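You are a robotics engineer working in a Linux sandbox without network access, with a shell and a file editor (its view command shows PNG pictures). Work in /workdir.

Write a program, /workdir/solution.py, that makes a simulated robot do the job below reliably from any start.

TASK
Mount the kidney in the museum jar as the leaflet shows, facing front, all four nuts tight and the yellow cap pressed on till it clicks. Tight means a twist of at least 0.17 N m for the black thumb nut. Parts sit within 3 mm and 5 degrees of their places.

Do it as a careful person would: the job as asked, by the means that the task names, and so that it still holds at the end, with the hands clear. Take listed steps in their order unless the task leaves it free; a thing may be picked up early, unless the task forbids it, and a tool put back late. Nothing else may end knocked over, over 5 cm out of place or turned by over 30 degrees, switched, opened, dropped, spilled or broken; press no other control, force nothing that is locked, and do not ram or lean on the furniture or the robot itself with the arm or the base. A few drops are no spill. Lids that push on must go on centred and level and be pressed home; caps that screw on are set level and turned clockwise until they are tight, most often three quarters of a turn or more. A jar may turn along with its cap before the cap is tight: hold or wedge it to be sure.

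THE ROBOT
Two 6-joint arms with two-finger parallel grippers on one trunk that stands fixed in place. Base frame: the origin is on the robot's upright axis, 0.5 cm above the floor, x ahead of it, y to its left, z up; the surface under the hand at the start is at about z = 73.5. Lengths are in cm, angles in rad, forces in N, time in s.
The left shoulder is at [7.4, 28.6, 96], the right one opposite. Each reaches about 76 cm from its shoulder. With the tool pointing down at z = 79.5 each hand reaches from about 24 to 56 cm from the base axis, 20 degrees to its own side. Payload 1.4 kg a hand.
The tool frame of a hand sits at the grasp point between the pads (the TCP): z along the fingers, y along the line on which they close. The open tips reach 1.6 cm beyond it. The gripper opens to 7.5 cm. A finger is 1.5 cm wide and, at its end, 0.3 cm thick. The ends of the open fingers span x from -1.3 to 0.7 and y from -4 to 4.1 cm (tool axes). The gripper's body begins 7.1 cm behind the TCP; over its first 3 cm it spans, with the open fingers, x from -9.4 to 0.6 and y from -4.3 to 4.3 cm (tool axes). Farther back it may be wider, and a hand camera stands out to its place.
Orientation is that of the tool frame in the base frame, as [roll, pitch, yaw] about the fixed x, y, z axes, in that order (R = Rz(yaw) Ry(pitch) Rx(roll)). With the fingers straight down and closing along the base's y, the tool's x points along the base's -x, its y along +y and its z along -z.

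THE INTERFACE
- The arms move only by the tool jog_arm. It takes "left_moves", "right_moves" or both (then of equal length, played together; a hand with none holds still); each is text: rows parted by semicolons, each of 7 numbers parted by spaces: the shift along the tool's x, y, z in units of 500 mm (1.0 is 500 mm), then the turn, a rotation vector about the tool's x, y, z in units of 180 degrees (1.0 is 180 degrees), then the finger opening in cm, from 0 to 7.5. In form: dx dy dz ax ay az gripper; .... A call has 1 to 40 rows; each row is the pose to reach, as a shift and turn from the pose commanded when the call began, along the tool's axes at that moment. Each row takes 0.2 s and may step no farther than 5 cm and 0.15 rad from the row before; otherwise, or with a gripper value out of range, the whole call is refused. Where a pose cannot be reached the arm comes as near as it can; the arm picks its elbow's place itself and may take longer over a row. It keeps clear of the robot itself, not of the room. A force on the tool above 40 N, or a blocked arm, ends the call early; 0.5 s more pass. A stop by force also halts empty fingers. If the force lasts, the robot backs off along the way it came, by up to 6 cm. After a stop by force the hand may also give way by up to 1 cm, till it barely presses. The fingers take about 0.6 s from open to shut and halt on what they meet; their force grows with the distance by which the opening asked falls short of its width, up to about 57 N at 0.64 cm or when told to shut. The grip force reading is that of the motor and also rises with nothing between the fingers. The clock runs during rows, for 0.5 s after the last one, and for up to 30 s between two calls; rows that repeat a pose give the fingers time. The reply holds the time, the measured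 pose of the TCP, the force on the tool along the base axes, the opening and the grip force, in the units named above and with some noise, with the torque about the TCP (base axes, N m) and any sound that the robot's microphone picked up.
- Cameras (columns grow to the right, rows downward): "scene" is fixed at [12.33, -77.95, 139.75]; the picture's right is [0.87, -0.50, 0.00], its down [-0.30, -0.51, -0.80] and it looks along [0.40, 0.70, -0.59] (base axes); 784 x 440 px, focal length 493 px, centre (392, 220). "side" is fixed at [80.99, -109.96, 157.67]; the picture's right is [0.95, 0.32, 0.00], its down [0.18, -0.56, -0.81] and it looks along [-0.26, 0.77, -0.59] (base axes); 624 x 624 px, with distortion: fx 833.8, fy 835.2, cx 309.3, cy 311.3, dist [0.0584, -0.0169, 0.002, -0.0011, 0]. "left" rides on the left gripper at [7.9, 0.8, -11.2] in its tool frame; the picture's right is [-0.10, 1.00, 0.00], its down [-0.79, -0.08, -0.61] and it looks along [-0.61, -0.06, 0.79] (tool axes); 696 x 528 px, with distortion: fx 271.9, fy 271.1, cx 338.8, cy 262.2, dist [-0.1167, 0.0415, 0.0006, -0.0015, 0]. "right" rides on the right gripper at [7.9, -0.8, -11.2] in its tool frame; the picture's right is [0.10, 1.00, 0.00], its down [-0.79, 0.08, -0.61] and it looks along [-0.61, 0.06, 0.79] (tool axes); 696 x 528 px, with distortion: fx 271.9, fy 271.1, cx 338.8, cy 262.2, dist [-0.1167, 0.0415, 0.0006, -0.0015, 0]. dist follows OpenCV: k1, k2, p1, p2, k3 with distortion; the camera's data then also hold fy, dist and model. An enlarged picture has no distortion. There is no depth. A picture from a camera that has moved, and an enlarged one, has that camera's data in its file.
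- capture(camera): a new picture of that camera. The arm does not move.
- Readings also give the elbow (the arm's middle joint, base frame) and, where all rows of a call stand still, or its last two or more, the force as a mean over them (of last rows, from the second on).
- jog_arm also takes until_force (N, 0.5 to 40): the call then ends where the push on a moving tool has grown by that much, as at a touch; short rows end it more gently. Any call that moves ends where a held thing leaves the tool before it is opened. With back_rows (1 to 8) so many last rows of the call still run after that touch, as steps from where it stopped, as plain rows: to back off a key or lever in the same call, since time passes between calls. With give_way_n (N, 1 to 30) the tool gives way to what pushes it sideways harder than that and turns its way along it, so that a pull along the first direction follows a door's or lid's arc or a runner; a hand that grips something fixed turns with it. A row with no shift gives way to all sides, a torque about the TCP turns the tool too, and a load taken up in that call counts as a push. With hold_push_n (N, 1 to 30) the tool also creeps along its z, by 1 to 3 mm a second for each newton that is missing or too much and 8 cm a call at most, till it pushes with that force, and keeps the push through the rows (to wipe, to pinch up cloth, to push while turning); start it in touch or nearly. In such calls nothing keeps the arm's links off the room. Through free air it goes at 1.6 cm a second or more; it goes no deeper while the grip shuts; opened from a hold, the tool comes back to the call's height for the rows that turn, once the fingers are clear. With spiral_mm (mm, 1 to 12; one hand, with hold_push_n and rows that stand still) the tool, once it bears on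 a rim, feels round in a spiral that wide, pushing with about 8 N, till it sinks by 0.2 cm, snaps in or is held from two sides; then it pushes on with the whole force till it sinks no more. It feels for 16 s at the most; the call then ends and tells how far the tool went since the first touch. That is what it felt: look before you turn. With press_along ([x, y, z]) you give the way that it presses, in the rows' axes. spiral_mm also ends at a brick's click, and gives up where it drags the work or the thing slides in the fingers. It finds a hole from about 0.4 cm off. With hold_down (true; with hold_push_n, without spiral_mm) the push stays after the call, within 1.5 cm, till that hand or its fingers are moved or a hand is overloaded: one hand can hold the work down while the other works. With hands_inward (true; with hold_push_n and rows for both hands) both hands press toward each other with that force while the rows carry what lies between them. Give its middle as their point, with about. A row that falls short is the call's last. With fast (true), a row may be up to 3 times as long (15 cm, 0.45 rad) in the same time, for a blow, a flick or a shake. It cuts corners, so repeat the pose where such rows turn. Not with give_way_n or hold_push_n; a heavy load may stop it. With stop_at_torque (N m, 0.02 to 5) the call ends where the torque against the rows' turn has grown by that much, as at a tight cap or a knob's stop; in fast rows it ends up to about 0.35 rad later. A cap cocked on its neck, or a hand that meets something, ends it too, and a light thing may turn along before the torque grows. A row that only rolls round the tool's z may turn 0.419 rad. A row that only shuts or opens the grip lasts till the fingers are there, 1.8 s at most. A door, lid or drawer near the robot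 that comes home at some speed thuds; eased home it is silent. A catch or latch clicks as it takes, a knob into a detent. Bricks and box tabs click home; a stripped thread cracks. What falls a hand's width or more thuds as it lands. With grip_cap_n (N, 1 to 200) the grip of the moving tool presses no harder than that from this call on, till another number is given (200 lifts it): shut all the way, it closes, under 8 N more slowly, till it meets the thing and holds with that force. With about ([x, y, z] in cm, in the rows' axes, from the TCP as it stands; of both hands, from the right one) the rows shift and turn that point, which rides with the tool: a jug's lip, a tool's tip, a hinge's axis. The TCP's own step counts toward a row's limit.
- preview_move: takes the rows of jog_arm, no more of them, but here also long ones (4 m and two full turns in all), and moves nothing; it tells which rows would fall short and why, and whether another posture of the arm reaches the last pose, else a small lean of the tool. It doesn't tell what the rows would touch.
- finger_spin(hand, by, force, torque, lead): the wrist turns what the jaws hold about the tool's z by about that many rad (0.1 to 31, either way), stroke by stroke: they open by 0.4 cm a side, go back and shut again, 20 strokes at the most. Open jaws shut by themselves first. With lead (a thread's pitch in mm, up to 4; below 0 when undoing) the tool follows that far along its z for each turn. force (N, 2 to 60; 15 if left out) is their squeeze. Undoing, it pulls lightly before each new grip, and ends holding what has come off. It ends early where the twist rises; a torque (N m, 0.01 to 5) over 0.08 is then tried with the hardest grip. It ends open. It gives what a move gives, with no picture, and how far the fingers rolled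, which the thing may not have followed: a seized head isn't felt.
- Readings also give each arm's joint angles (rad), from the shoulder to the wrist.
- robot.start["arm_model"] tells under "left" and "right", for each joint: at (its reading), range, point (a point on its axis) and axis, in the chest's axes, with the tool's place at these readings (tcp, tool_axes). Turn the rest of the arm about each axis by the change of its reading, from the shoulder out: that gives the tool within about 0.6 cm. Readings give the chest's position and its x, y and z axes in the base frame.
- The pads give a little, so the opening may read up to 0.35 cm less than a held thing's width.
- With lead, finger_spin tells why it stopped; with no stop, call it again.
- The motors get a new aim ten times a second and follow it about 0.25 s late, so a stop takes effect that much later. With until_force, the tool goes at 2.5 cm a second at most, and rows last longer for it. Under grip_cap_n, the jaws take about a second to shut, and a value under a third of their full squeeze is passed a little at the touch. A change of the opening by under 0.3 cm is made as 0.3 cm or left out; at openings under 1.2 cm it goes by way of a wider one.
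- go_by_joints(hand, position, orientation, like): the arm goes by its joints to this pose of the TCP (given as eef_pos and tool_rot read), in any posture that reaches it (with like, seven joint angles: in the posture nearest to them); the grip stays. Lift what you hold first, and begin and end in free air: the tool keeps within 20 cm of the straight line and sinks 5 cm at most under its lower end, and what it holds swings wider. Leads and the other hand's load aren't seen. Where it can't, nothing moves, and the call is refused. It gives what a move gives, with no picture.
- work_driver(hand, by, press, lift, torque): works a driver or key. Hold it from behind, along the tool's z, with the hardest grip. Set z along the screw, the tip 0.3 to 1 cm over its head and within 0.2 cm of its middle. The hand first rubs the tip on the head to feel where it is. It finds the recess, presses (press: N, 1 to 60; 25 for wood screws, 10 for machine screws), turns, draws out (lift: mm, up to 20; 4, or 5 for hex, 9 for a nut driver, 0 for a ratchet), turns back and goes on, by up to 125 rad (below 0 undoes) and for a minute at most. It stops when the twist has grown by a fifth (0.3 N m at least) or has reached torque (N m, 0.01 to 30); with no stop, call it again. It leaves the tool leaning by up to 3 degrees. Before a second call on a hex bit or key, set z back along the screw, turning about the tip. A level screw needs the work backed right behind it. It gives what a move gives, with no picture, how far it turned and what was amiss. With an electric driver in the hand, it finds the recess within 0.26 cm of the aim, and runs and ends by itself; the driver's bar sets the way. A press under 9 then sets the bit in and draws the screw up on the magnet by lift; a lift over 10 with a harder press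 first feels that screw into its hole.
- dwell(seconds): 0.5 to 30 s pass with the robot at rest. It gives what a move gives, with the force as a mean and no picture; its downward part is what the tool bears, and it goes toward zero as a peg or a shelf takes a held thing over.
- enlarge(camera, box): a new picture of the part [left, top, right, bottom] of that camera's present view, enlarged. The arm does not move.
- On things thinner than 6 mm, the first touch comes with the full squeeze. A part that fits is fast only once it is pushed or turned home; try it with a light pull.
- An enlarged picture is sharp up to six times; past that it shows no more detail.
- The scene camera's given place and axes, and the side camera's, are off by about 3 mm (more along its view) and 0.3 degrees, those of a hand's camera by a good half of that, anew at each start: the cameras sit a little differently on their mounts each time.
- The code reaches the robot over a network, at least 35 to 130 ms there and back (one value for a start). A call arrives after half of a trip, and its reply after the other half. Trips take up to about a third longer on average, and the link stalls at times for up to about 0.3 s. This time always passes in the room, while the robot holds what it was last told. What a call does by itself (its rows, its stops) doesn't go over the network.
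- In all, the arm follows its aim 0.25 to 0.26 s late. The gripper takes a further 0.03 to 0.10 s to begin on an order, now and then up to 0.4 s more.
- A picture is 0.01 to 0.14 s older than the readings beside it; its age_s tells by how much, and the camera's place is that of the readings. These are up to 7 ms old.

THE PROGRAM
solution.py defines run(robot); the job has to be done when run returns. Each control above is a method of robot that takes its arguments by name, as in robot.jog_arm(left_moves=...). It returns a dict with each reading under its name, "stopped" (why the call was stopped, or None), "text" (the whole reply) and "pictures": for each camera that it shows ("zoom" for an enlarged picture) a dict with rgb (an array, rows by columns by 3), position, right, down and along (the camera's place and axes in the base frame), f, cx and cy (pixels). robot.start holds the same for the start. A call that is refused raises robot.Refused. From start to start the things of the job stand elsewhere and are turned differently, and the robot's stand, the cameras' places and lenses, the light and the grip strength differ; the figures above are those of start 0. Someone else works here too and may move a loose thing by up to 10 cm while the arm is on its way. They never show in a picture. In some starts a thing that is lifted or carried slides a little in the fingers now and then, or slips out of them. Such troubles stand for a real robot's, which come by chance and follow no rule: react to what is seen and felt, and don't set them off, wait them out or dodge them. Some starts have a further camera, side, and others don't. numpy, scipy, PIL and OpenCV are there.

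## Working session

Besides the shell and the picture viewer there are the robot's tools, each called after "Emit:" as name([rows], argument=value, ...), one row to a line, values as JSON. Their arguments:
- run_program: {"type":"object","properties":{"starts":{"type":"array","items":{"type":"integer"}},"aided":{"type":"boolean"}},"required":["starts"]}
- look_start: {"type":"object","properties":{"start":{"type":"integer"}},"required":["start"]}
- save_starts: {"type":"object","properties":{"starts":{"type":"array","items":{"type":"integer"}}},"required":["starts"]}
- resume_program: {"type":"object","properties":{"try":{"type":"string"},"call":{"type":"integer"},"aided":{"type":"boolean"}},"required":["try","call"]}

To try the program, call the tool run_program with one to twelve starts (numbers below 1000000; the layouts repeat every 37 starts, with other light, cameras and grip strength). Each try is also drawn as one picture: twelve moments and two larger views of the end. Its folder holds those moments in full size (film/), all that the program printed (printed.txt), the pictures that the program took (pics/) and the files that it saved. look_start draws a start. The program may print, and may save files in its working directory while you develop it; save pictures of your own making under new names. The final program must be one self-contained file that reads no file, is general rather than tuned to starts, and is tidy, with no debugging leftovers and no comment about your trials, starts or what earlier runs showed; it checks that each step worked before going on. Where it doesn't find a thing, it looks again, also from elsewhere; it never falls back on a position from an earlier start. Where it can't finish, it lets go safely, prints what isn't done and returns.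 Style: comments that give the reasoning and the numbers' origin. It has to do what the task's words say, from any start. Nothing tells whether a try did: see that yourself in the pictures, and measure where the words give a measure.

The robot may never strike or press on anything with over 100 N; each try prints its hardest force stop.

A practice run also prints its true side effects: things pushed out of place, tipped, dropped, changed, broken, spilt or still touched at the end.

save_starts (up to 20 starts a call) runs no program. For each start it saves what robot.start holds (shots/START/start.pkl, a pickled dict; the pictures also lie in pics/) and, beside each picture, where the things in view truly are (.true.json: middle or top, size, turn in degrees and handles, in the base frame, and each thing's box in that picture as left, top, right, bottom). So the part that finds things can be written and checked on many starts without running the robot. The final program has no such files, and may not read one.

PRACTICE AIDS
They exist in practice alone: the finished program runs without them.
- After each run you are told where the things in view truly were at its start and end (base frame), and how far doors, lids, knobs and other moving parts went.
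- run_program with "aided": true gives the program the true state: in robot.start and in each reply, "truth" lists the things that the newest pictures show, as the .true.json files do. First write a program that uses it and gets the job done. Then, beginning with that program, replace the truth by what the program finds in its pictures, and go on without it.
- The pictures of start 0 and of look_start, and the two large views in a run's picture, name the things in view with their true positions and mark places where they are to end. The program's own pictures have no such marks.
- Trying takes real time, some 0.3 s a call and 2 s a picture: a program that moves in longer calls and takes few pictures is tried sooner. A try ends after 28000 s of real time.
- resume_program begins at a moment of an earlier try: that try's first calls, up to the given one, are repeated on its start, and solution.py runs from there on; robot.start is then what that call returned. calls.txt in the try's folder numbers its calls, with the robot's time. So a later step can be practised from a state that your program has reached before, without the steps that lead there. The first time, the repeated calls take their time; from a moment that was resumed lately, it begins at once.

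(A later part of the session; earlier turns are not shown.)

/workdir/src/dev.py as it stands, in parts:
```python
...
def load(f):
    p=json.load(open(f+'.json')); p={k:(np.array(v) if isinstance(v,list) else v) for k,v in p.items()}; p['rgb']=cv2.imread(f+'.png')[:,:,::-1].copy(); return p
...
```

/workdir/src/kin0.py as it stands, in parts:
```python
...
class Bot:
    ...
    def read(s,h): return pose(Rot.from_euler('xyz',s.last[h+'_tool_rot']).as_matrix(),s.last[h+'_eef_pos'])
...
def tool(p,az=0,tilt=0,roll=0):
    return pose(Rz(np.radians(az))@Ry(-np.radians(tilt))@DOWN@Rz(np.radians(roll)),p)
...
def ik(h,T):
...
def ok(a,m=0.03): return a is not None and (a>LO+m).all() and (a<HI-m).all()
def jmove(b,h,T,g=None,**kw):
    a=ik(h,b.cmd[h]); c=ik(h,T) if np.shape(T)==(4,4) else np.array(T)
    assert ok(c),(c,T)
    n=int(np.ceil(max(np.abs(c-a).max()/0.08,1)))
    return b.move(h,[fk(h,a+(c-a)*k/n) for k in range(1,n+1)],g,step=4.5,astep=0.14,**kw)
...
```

View /workdir/v/a.jpg

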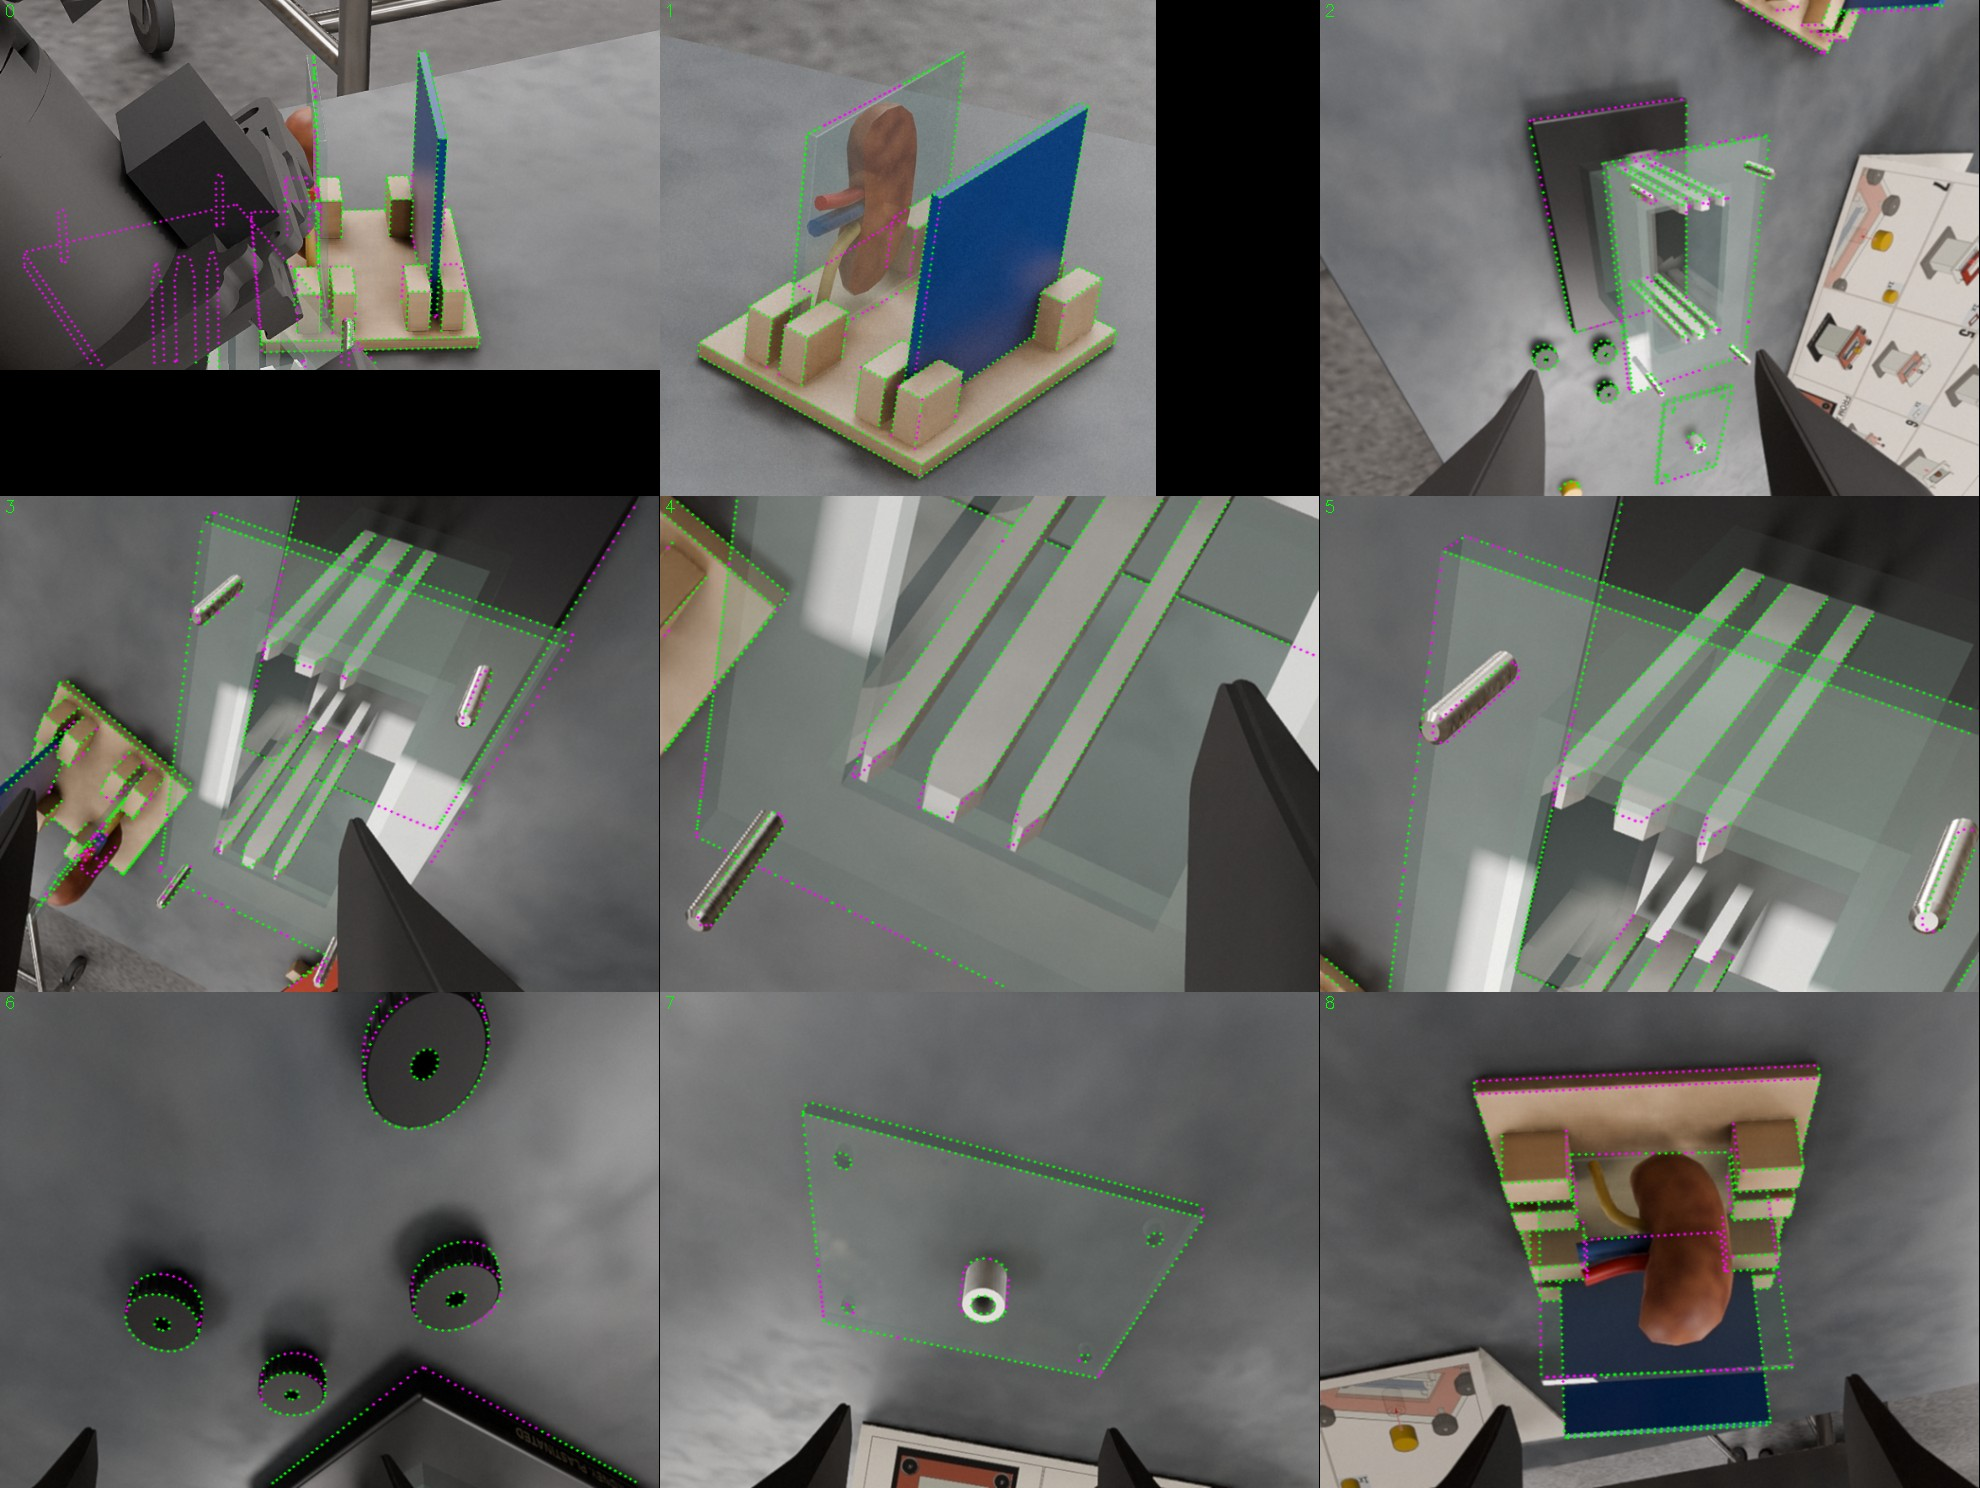

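View /workdir/start0/pics/000_scene.png

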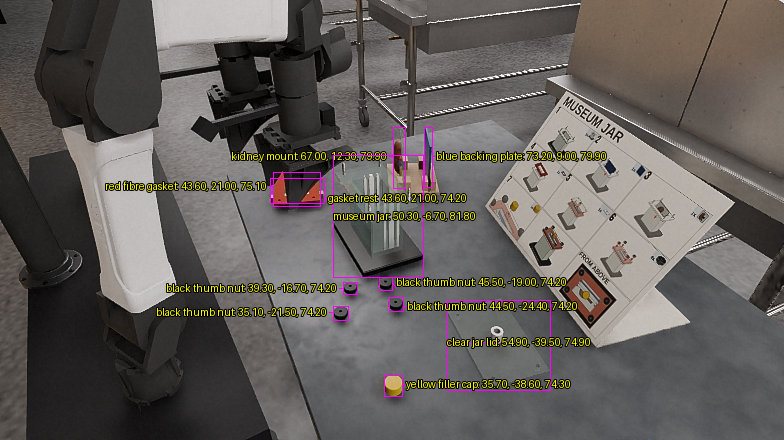

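View /workdir/start0/pics/000_side.png

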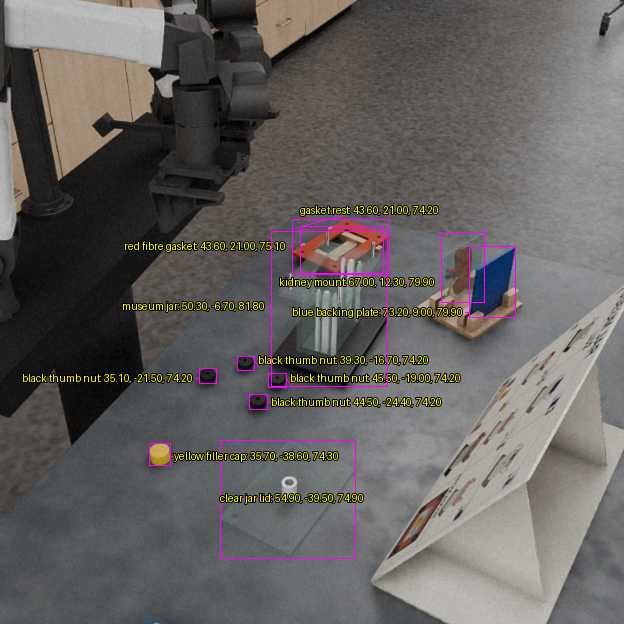

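View /workdir/v/b.jpg

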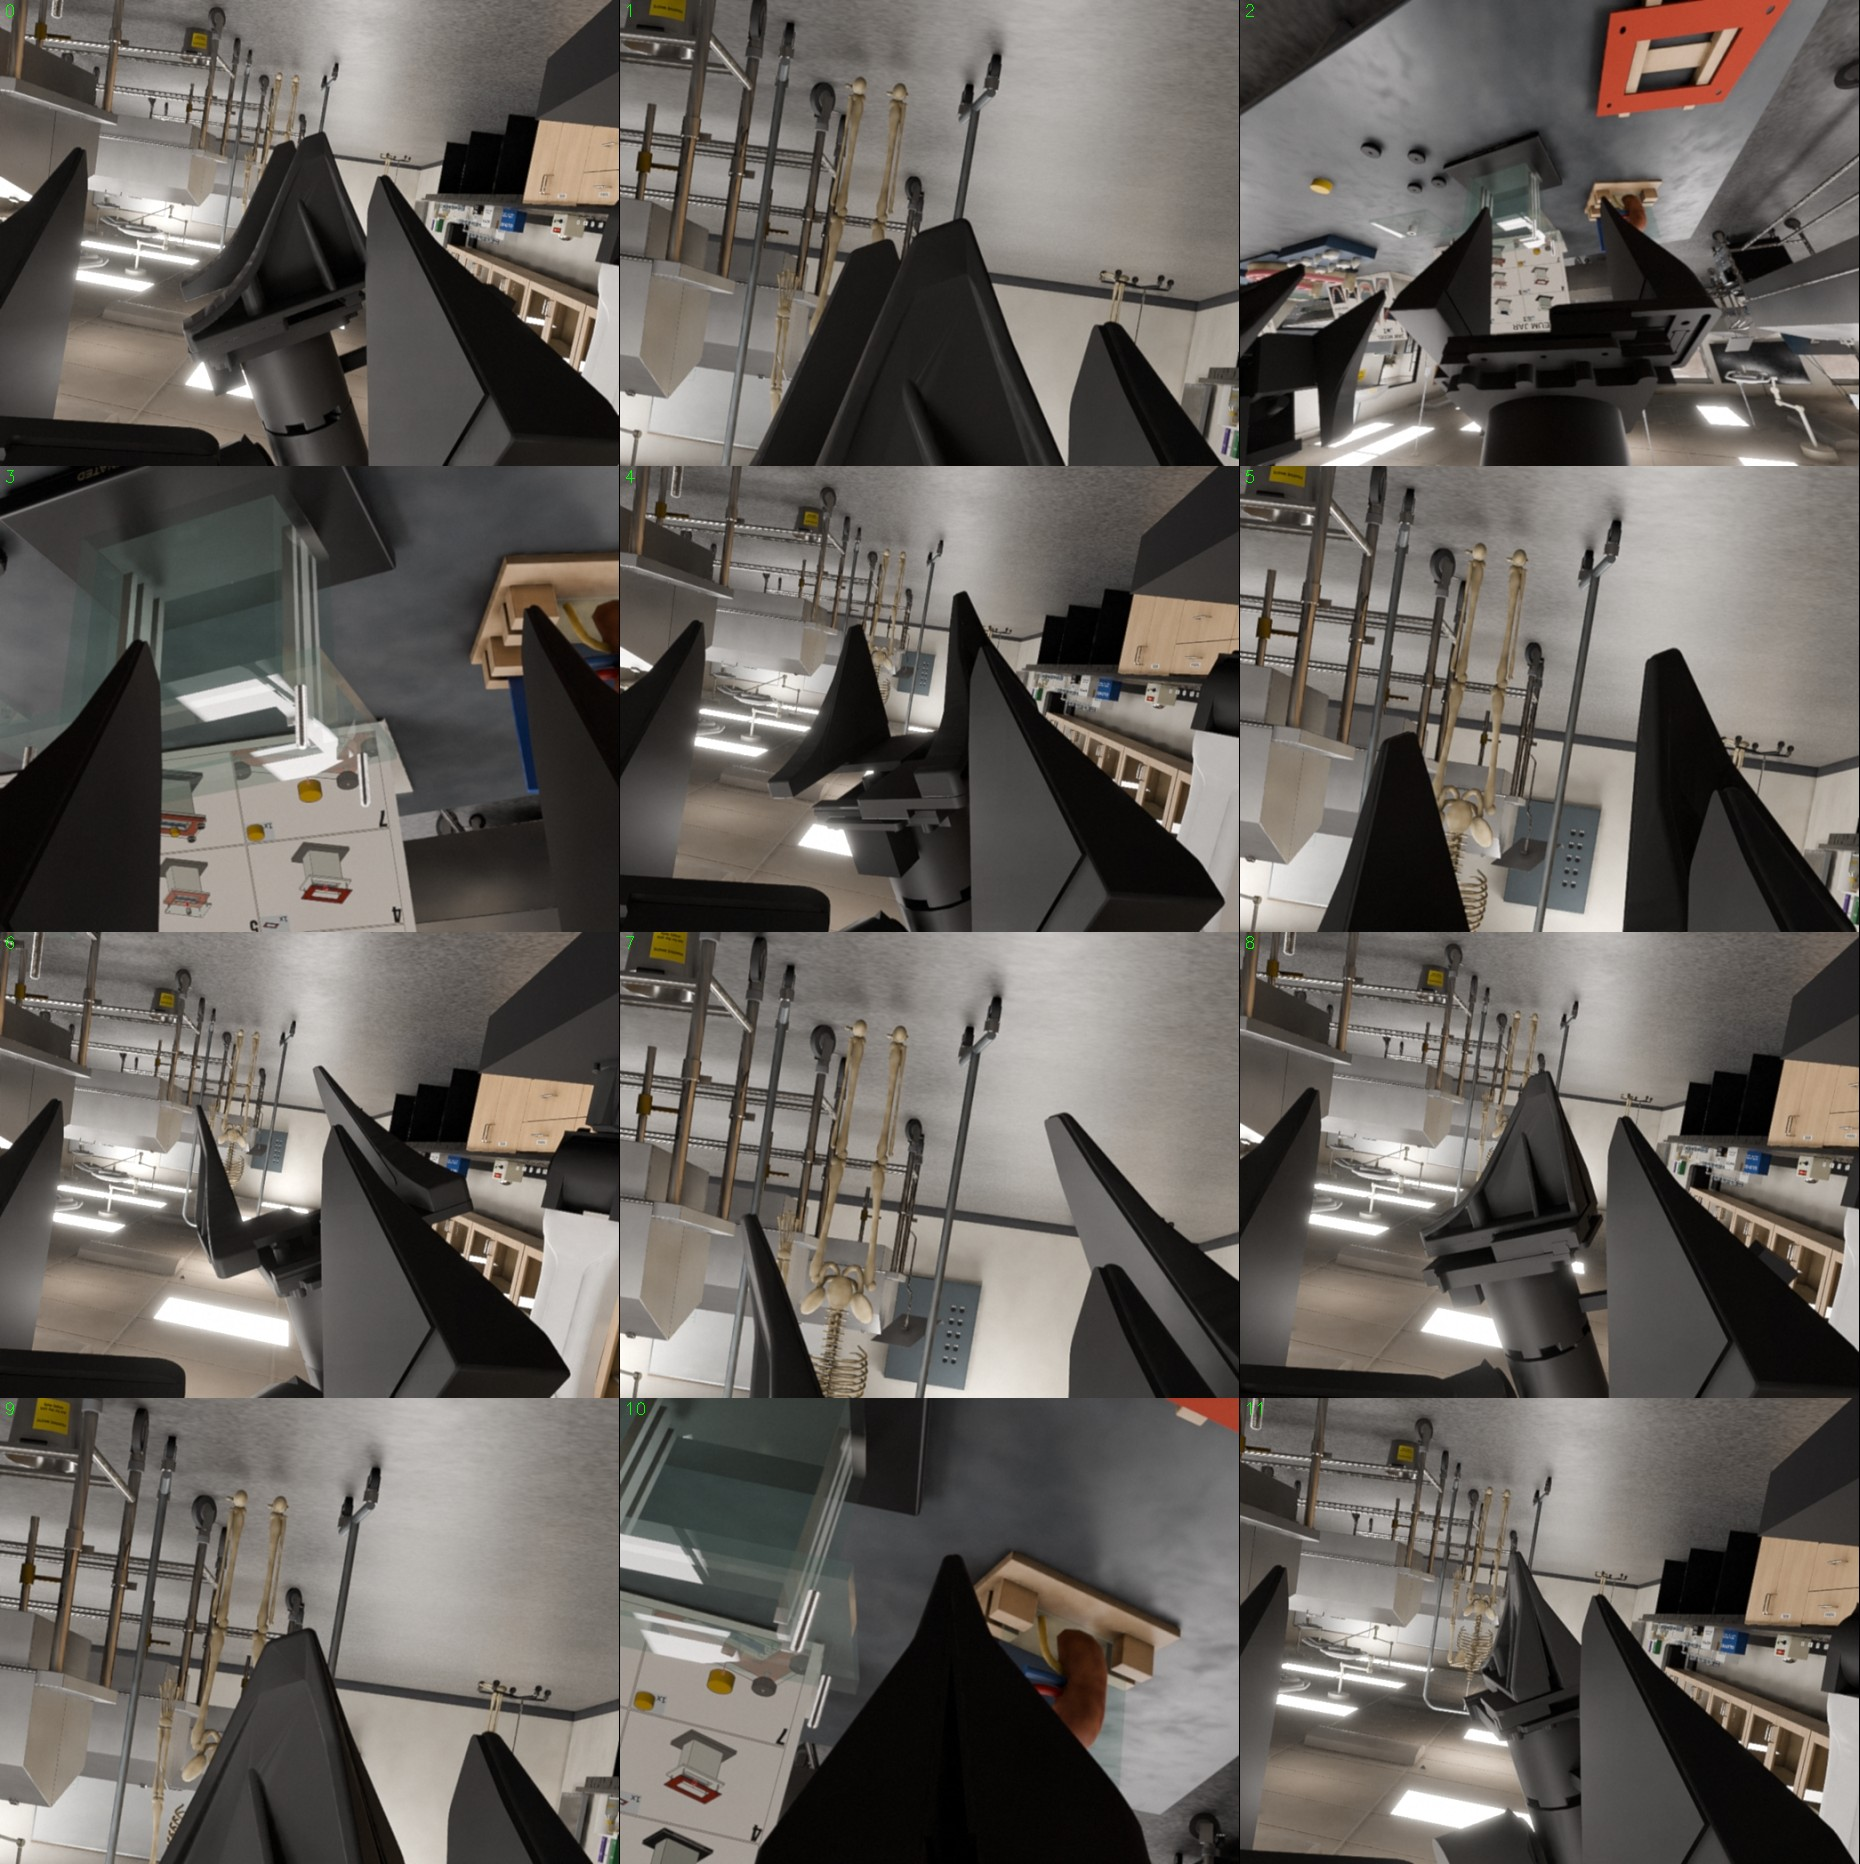

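```bash
cd /workdir && ls shots/3 shots/3/pics && python3 -c "
import json,glob
print(open(glob.glob('shots/0/pics/*side.true.json')[0]).read()[:1500])
"
```

```text
shots/3:
pics
start.pkl

shots/3/pics:
000_left.json
000_left.png
000_left.true.json
000_right.json
000_right.png
000_right.true.json
000_scene.json
000_scene.png
000_scene.true.json
000_side.json
000_side.png
000_side.true.json
{"time_s": 0.0, "things": [{"name": "blue backing plate", "centre": [73.2, 9.0, 79.9], "size": [10.2, 0.5, 11.2], "yaw": -118.0, "tilt": 0, "foot_top_z": [74.3, 85.5], "box": [469, 246, 515, 317]}, {"name": "kidney mount", "centre": [67.0, 12.3, 79.9], "size": [10.2, 2.3, 11.2], "yaw": -118.0, "tilt": 2, "foot_top_z": [74.2, 85.5], "box": [441, 232, 484, 302]}, {"name": "red fibre gasket", "centre": [43.6, 21.0, 75.1], "size": [16.4, 10.6, 0.4], "yaw": -111.0, "tilt": 0, "foot_top_z": [74.9, 75.3], "box": [292, 219, 389, 274]}, {"name": "clear jar lid", "centre": [54.9, -39.5, 74.9], "size": [16.4, 10.6, 2.8], "yaw": 77.0, "tilt": 0, "foot_top_z": [73.5, 76.3], "box": [220, 440, 355, 558]}, {"name": "black thumb nut", "centre": [39.3, -16.7, 74.2], "size": [2.5, 2.5, 1.4], "yaw": 158.0, "tilt": 0, "foot_top_z": [73.5, 74.9], "box": [237, 356, 254, 370]}, {"name": "black thumb nut", "centre": [35.1, -21.5, 74.2], "size": [2.5, 2.5, 1.4], "yaw": 26.0, "tilt": 0, "foot_top_z": [73.5, 74.9], "box": [199, 368, 216, 383]}, {"name": "black thumb nut", "centre": [45.5, -19.0, 74.2], "size": [2.5, 2.5, 1.4], "yaw": -27.0, "tilt": 0, "foot_top_z": [73.5, 74.9], "box": [268, 373, 286, 387]}, {"name": "black thumb nut", "centre": [44.5, -24.4, 74.2], "size": [2.5, 2.5, 1.4], "yaw": 146.0, "tilt": 0, "foot_top_z": [73.5, 74.9], "box": [249, 394, 267, 409]}, {"name": "yellow filler cap", "centre":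 [35.7, -38.6, 74.3], "size": [2.7, 2.7, 1.6], "yaw": -18.0, "tilt": 0, "foot_top_z": [73.5, 7
```

```bash
cd /workdir && cat > src/lay.py <<'E'
import json,glob,numpy as np
def layout(k):
    L={}
    for f in glob.glob('/workdir/shots/%d/pics/*.true.json'%k):
        for t in json.load(open(f))['things']:
            l=L.setdefault(t['name'],[])
            if not any(u.get('centre')==t.get('centre') for u in l): l.append(t)
    return L
if __name__=='__main__':
  names=set()
  for k in range(37):
    L=layout(k); names|=set(L)
    def f(n): return '%5.1f %5.1f %4d'%(*L[n][0]['centre'][:2],L[n][0]['yaw']) if n in L else ' '*14+'--'
    print('%2d'%k,'J',f('museum jar'),'|B',f('blue backing plate'),'|M',f('kidney mount'),'|G',f('red fibre gasket'),'|L',f('clear jar lid'),'|C',f('yellow filler cap')[:11],len(L.get('black thumb nut',[])))
  print(names)
E
python3 src/lay.py; cat runs/006_start0/printed.txt | tail -5; ls runs/006_start0
```

```text
 0 J  50.3  -6.7  -96 |B  73.2   9.0 -118 |M  67.0  12.3 -118 |G  43.6  21.0 -111 |L  54.9 -39.5   77 |C  35.7 -38.6 4
 1 J  53.6  -7.4  -79 |B  60.4  19.0  -66 |M  53.9  16.1  -66 |G  38.1  20.3  -87 |L  65.1 -30.7  169 |C  51.1 -34.7 4
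 2 J  54.3  -0.4  -90 |B  64.3  24.2  -83 |M  57.3  23.4  -83 |G  40.3  19.0  -92 |L  62.9 -30.3  -54 |C  42.7 -28.0 4
 3 J  49.9   5.3  -82 |B  68.9  21.7  -94 |M  61.8  22.2  -94 |G  35.8  31.5 -119 |L  59.5 -14.2 -155 |C  37.3 -33.1 4
 4 J  51.3   9.1  -75 |B  64.5  33.5  -89 |M  57.4  33.4  -89 |G  39.6  35.5  -43 |L  60.5 -10.9  -92 |C  40.1 -17.1 4
 5 J  57.1   3.3  -60 |B  52.6  28.0  -52 |M  47.0  23.7  -52 |G  34.2  19.4  -72 |L  78.5 -15.4 -133 |C  57.9 -23.8 4
 6 J  55.9   9.0  -90 |B  70.9  27.8  -88 |M  63.8  27.6  -88 |G  48.0  32.0  -72 |L  59.3 -14.0  -98 |C  40.2 -22.4 4
 7 J  49.7   1.4  -92 |B  66.4  21.6  -81 |M  59.4  20.4  -81 |G  39.4  30.3 -111 |L  55.4 -32.8  145 |C  41.9 -23.2 4
 8 J               -- |B  78.3  15.1 -123 |M  72.4  18.9 -123 |G  53.7  22.7  -71 |L  66.0 -27.1  146 |C  51.2 -47.4 4
 9 J  59.9   2.2  -88 |B  66.2  25.8 -106 |M  59.4  27.8 -106 |G  45.4  21.9  -89 |L  72.2 -23.7  -25 |C  51.4 -36.2 4
10 J  52.3   1.3  -92 |B  70.3  21.1  -73 |M  63.6  19.0  -73 |G  38.1  22.7  -81 |L  54.9 -21.2  -77 |C  38.9 -29.3 4
11 J  48.2  -7.5  -96 |B  56.8  16.5  -93 |M  49.8  16.8  -93 |G  38.1  13.2  -96 |L  51.5 -31.5   99 |C  42.4 -44.3 4
12 J  50.8  -7.3 -102 |B  67.2  10.8  -82 |M  60.2   9.9  -82 |G  41.3  19.0 -108 |L  47.4 -32.7   79 |C  33.0 -38.9 4
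13 J  51.3   0.1  -83 |B  62.9  24.6  -63 |M  56.6  21.3  -63 |G  38.3  27.5  -55 |L  61.8 -32.4  -66 |C  49.0 -33.7 4
14 J  56.5  -1.3 -102 |B  69.9  15.8 -103 |M  63.0  17.4 -103 |G  51.5  26.3 -115 |L  65.5 -34.3 -104 |C  43.3 -32.5 4
15 J               -- |B  75.7  19.1  -74 |M  68.9  17.2  -74 |G  51.7  24.3 -101 |L  58.5 -29.7   81 |C  47.7 -28.9 4
16 J               -- |B  66.9  26.4  -75 |M  60.1  24.6  -75 |G  44.0  21.8  -93 |L  57.0 -23.7   91 |C  32.0 -16.8 4
17 J  51.2   2.0  -85 |B  66.9  23.0 -105 |M  60.1  24.7 -105 |G  37.3  25.6  -87 |L  67.8 -24.1  -80 |C  41.3 -30.4 4
18 J               -- |B  67.7  11.7  -75 |M  60.9   9.8  -75 |G  42.1  13.2 -107 |L  37.7  -6.7 -104 |C  37.6 -24.5 4
19 J               -- |B  62.5  22.5 -121 |M  56.4  26.1 -121 |G  41.8  29.9  -87 |L  50.5 -28.2   55 |C  38.2 -17.7 4
20 J  53.0   0.0  -93 |B  70.9  17.6 -102 |M  64.0  19.1 -102 |G  39.9  27.5  -75 |L  59.3 -23.8  -21 |C  50.6 -36.6 4
21 J  54.1  -3.3  -86 |B  60.5  16.8 -110 |M  53.9  19.2 -110 |G  39.5  17.6  -67 |L  59.6 -32.0   46 |C  46.0 -37.9 4
22 J  55.9  -4.0  -92 |B  67.1  21.2  -76 |M  60.2  19.6  -76 |G  41.3  18.9  -88 |L  61.8 -30.6  -17 |C  42.6 -28.5 4
23 J  53.3 -11.0  -96 |B  70.4  12.3  -79 |M  63.4  10.9  -79 |G  41.8  16.8  -87 |L  70.5  -9.5  175 |C  34.5 -45.8 4
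24 J               -- |B  70.4  12.4 -106 |M  63.6  14.3 -106 |G  47.0  20.7 -101 |L  65.1 -31.9   27 |C  44.0 -20.4 4
25 J               -- |B  59.1  38.9  -69 |M  52.5  36.3  -69 |G  33.2  39.1  -59 |L  61.5 -12.0  169 |C  49.6 -24.9 4
26 J  51.0  18.9  -82 |B  53.4  44.8  -88 |M  46.3  44.5  -88 |G  33.3  42.4  -81 |L  60.9   0.9   15 |C  44.3 -11.3 4
27 J               -- |B  71.6  31.9  -78 |M  64.6  30.5  -78 |G  50.5  27.3  -75 |L  62.6 -20.6  165 |C  38.6 -22.4 4
28 J  52.5  -1.6  -98 |B  72.7  16.9 -111 |M  66.1  19.4 -111 |G  52.0  20.8 -127 |L  56.4 -26.4   66 |C  38.7 -29.7 4
29 J  50.0  -3.9  -95 |B  60.2  13.8 -126 |M  54.5  18.0 -126 |G  37.8  24.0  -90 |L  52.1 -28.3   98 |C  31.1 -25.6 4
30 J  51.9  -6.8  -97 |B  65.8  11.8 -104 |M  59.0  13.6 -104 |G  42.6  16.4 -108 |L  57.3 -30.6  -33 |C  29.6 -33.5 4
31 J  55.7  -8.2 -102 |B  67.3  15.9  -91 |M  60.3  16.0  -91 |G  48.1  22.0 -114 |L  56.1 -36.0  -16 |C  44.5 -47.0 4
32 J  50.7   2.9  -85 |B  59.5  24.6 -124 |M  53.6  28.6 -124 |G  36.1  23.7  -71 |L  60.3 -27.8  -72 |C  47.6 -24.1 4
33 J  49.8 -16.8 -100 |B  61.5   0.9 -116 |M  55.1   4.0 -116 |G  40.4  13.0 -103 |L  49.8 -50.0   48 |C  37.8 -46.8 4
34 J  52.4   6.2  -94 |B  63.0  29.6 -122 |M  57.0  33.3 -122 |G  40.7  30.8 -109 |L  59.4 -26.8   88 |C  30.1 -28.9 4
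35 J  57.3  10.3  -87 |B  70.1  36.6  -64 |M  63.7  33.6  -64 |G  47.1  37.7  -66 |L  64.0 -17.4   84 |C  44.9 -27.2 4
36 J  53.6   3.4  -95 |B  70.4  21.0 -112 |M  63.8  23.6 -112 |G  43.6  31.1 -127 |L  54.6 -20.6   76 |C  37.4 -33.6 4
{'plate holder', 'incisor tooth', 'molar tooth', 'museum jar', 'tooth holder', 'red fibre gasket', 'premolar tooth', 'blue backing plate', 'yellow filler cap', 'canine tooth', 'gasket rest', 'kidney mount', 'clear jar lid', 'black thumb nut'}
[315, 165, 433, 256] 1510.2 145.1 558.1 (524, 696, 3) ['stopped', 'text', '5.55 times; it has an f, cx and cy of its own', 'pictures']
[0, 0, 696, 528] 247.7 341.8 260.4 (524, 696, 3) ['stopped', 'text', '0.91 times; it has an f, cx and cy of its own', 'pictures']
[220, 170, 440, 336] 828.8 375.8 291.6 (524, 696, 3) ['stopped', 'text', '3.05 times; it has an f, cx and cy of its own', 'pictures']
[255, 148, 513, 347] 671.0 224.7 301.6 (524, 696, 3) ['stopped', 'text', '2.47 times; it has an f, cx and cy of its own', 'pictures']
[316, 165, 434, 255] 1526.1 136.9 564.0 (524, 696, 3) ['stopped', 'text', '5.61 times; it has an f, cx and cy of its own', 'pictures']
calls.txt
data.pkl
film
film.png
pics
printed.txt
solution.py
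```

```bash
cd /workdir && cat > /tmp/t.py <<'E'
import sys; sys.path.insert(0,'src')
from dev import *
for x,z,t in ((30,108,25),(30,112,25),(28,110,22),(32,112,22),(28,115,30),(34,116,25),(40,112,25),(45,108,30)):
    T=tool([x,22,z],-15,t); a=ik('left',T); print(x,z,t,a,ok(a),(T@[7.8,.8,-11.3,1])[:3])
E
python3 /tmp/t.py; cat src/e2.py | head -30
```

```text
30 108 25 [-0.33 -0.23  0.07  1.3   0.03 -0.06] True [ 18.77  25.84 114.94]
30 112 25 [-0.33 -0.16 -0.17  1.46  0.03 -0.06] True [ 18.77  25.84 118.94]
28 110 22 [-0.36 -0.21 -0.05  1.45  0.04 -0.09] True [ 17.13  25.74 117.56]
32 112 22 [-0.3  -0.04 -0.29  1.51  0.01 -0.04] False [ 21.13  25.74 119.56]
28 115 30 [-0.37 -0.23 -0.23  1.51  0.05 -0.09] False [ 16.22  25.98 120.89]
34 116 25 [-0.28  0.1  -0.62  1.65  0.01 -0.02] False [ 22.77  25.84 122.94]
40 112 25 [-0.23  0.22 -0.56  1.48 -0.01  0.03] True [ 28.77  25.84 118.94]
45 108 30 [-0.19  0.24 -0.38  1.19 -0.03  0.06] True [ 33.22  25.98 113.89]
def run(robot):
    b=Bot(robot); TC={h:inv(b.read(h))@camT(robot.start['pictures'][h]) for h in('left','right')}
    log=[];pics=[]
    def shot(cam,box=None,tag=''):
        r=robot.enlarge(camera=cam,box=box) if box else robot.capture(camera=cam)
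        p=r['pictures']['zoom' if box else cam]; p['cam']=cam; p['tag']=tag; p['read']={h:b.read(h) for h in TC}; p['cmd']=dict(b.cmd); p['w']=dict(b.g); pics.append(p)
    jmove(b,'left',tool([30,42,105],25,35)); jmove(b,'right',tool([30,-42,105],-25,35))
    for cam,boxes in dict(scene=([320,150,440,280],[360,115,450,200],[260,160,330,215],[440,295,555,395],[325,270,410,330],[360,355,425,415]),side=([260,210,400,390],[410,220,530,345],[215,435,360,560],[140,350,295,480])).items():
        for box in boxes: shot(cam,box)
    for h,sg in(('left',1),('right',-1)):
        at=np.array([50,-6.7,80])
        eyes=[[30,sg*15-3,105],[25,sg*5-3,100],[35,sg*22-3,110],[42,sg*20-3,100],[38,sg*12-3,113],[28,sg*12-3,92],[22,sg*20,115],[36,sg*28,98]]
        for i,e in enumerate(eyes):
          for rolls in ([0,10,-10,20,-20],[[70,60,50,40],[-70,-60,-50,-40]][i%2]):
            T=lookpose(h,TC[h],np.array(e,float),at,rolls)
            if T is None or (T[2,3]<95 and np.hypot(*(T[:2,3]-at[:2]))<19): print('skip',h,e); continue
            jmove(b,h,T,hold=1); shot(h,[150,20,530,308],'jar')
        jmove(b,h,tool([30,sg*42,105],sg*25,35))
    # joint friction
    h='right'; a0=ik(h,tool([42,-25,92],10,20)); jmove(b,h,a0)
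    for j in [(0,1,4),(2,5),(3,)]:
        a=a0.copy()
        for d in [1]*7+[-1]*14+[1]*7:
            for i in j: a[i]+=d*(0.002 if i<3 else 0.004)
            jmove(b,h,a); log.append((a.copy(),ik(h,b.read(h)),b.last[h+'_force']+b.last[h+'_ft_torque']))
    jmove(b,h,tool([38,-6,92],25,35),g=0); b.show(h)
    jmove(b,h,tool([44,-6,82],25,35),g=0); b.show(h)
    for i in range(14):
        T=b.cmd[h].copy(); T[0,3]+=0.5
        b.move(h,T,hold=1); b.show(h,'push')
```

```bash
cd /workdir && cat > src/e4.py <<'E'
def run(robot):
    b=Bot(robot); pics=[]
    def shot(cam,box=None,tag=''):
        r=robot.enlarge(camera=cam,box=box) if box else robot.capture(camera=cam)
        p=r['pictures']['zoom' if box else cam]; p['cam']=cam; p['tag']=tag; p['read']={h:b.read(h) for h in b.cmd}; p['cmd']=dict(b.cmd); p['w']=dict(b.g); p['truth']=r.get('truth'); pics.append(p)
    jmove(b,'left',tool([30,24,111],-15,26)); jmove(b,'right',tool([30,-28,111],5,26),hold=2)
    shot('left',[0,0,696,528]); shot('right',[0,0,696,528]); shot('scene')
    pickle.dump(pics,open('data.pkl','wb'))
E
cat src/kin0.py src/e4.py > solution.py
```

```text
(no output)
```

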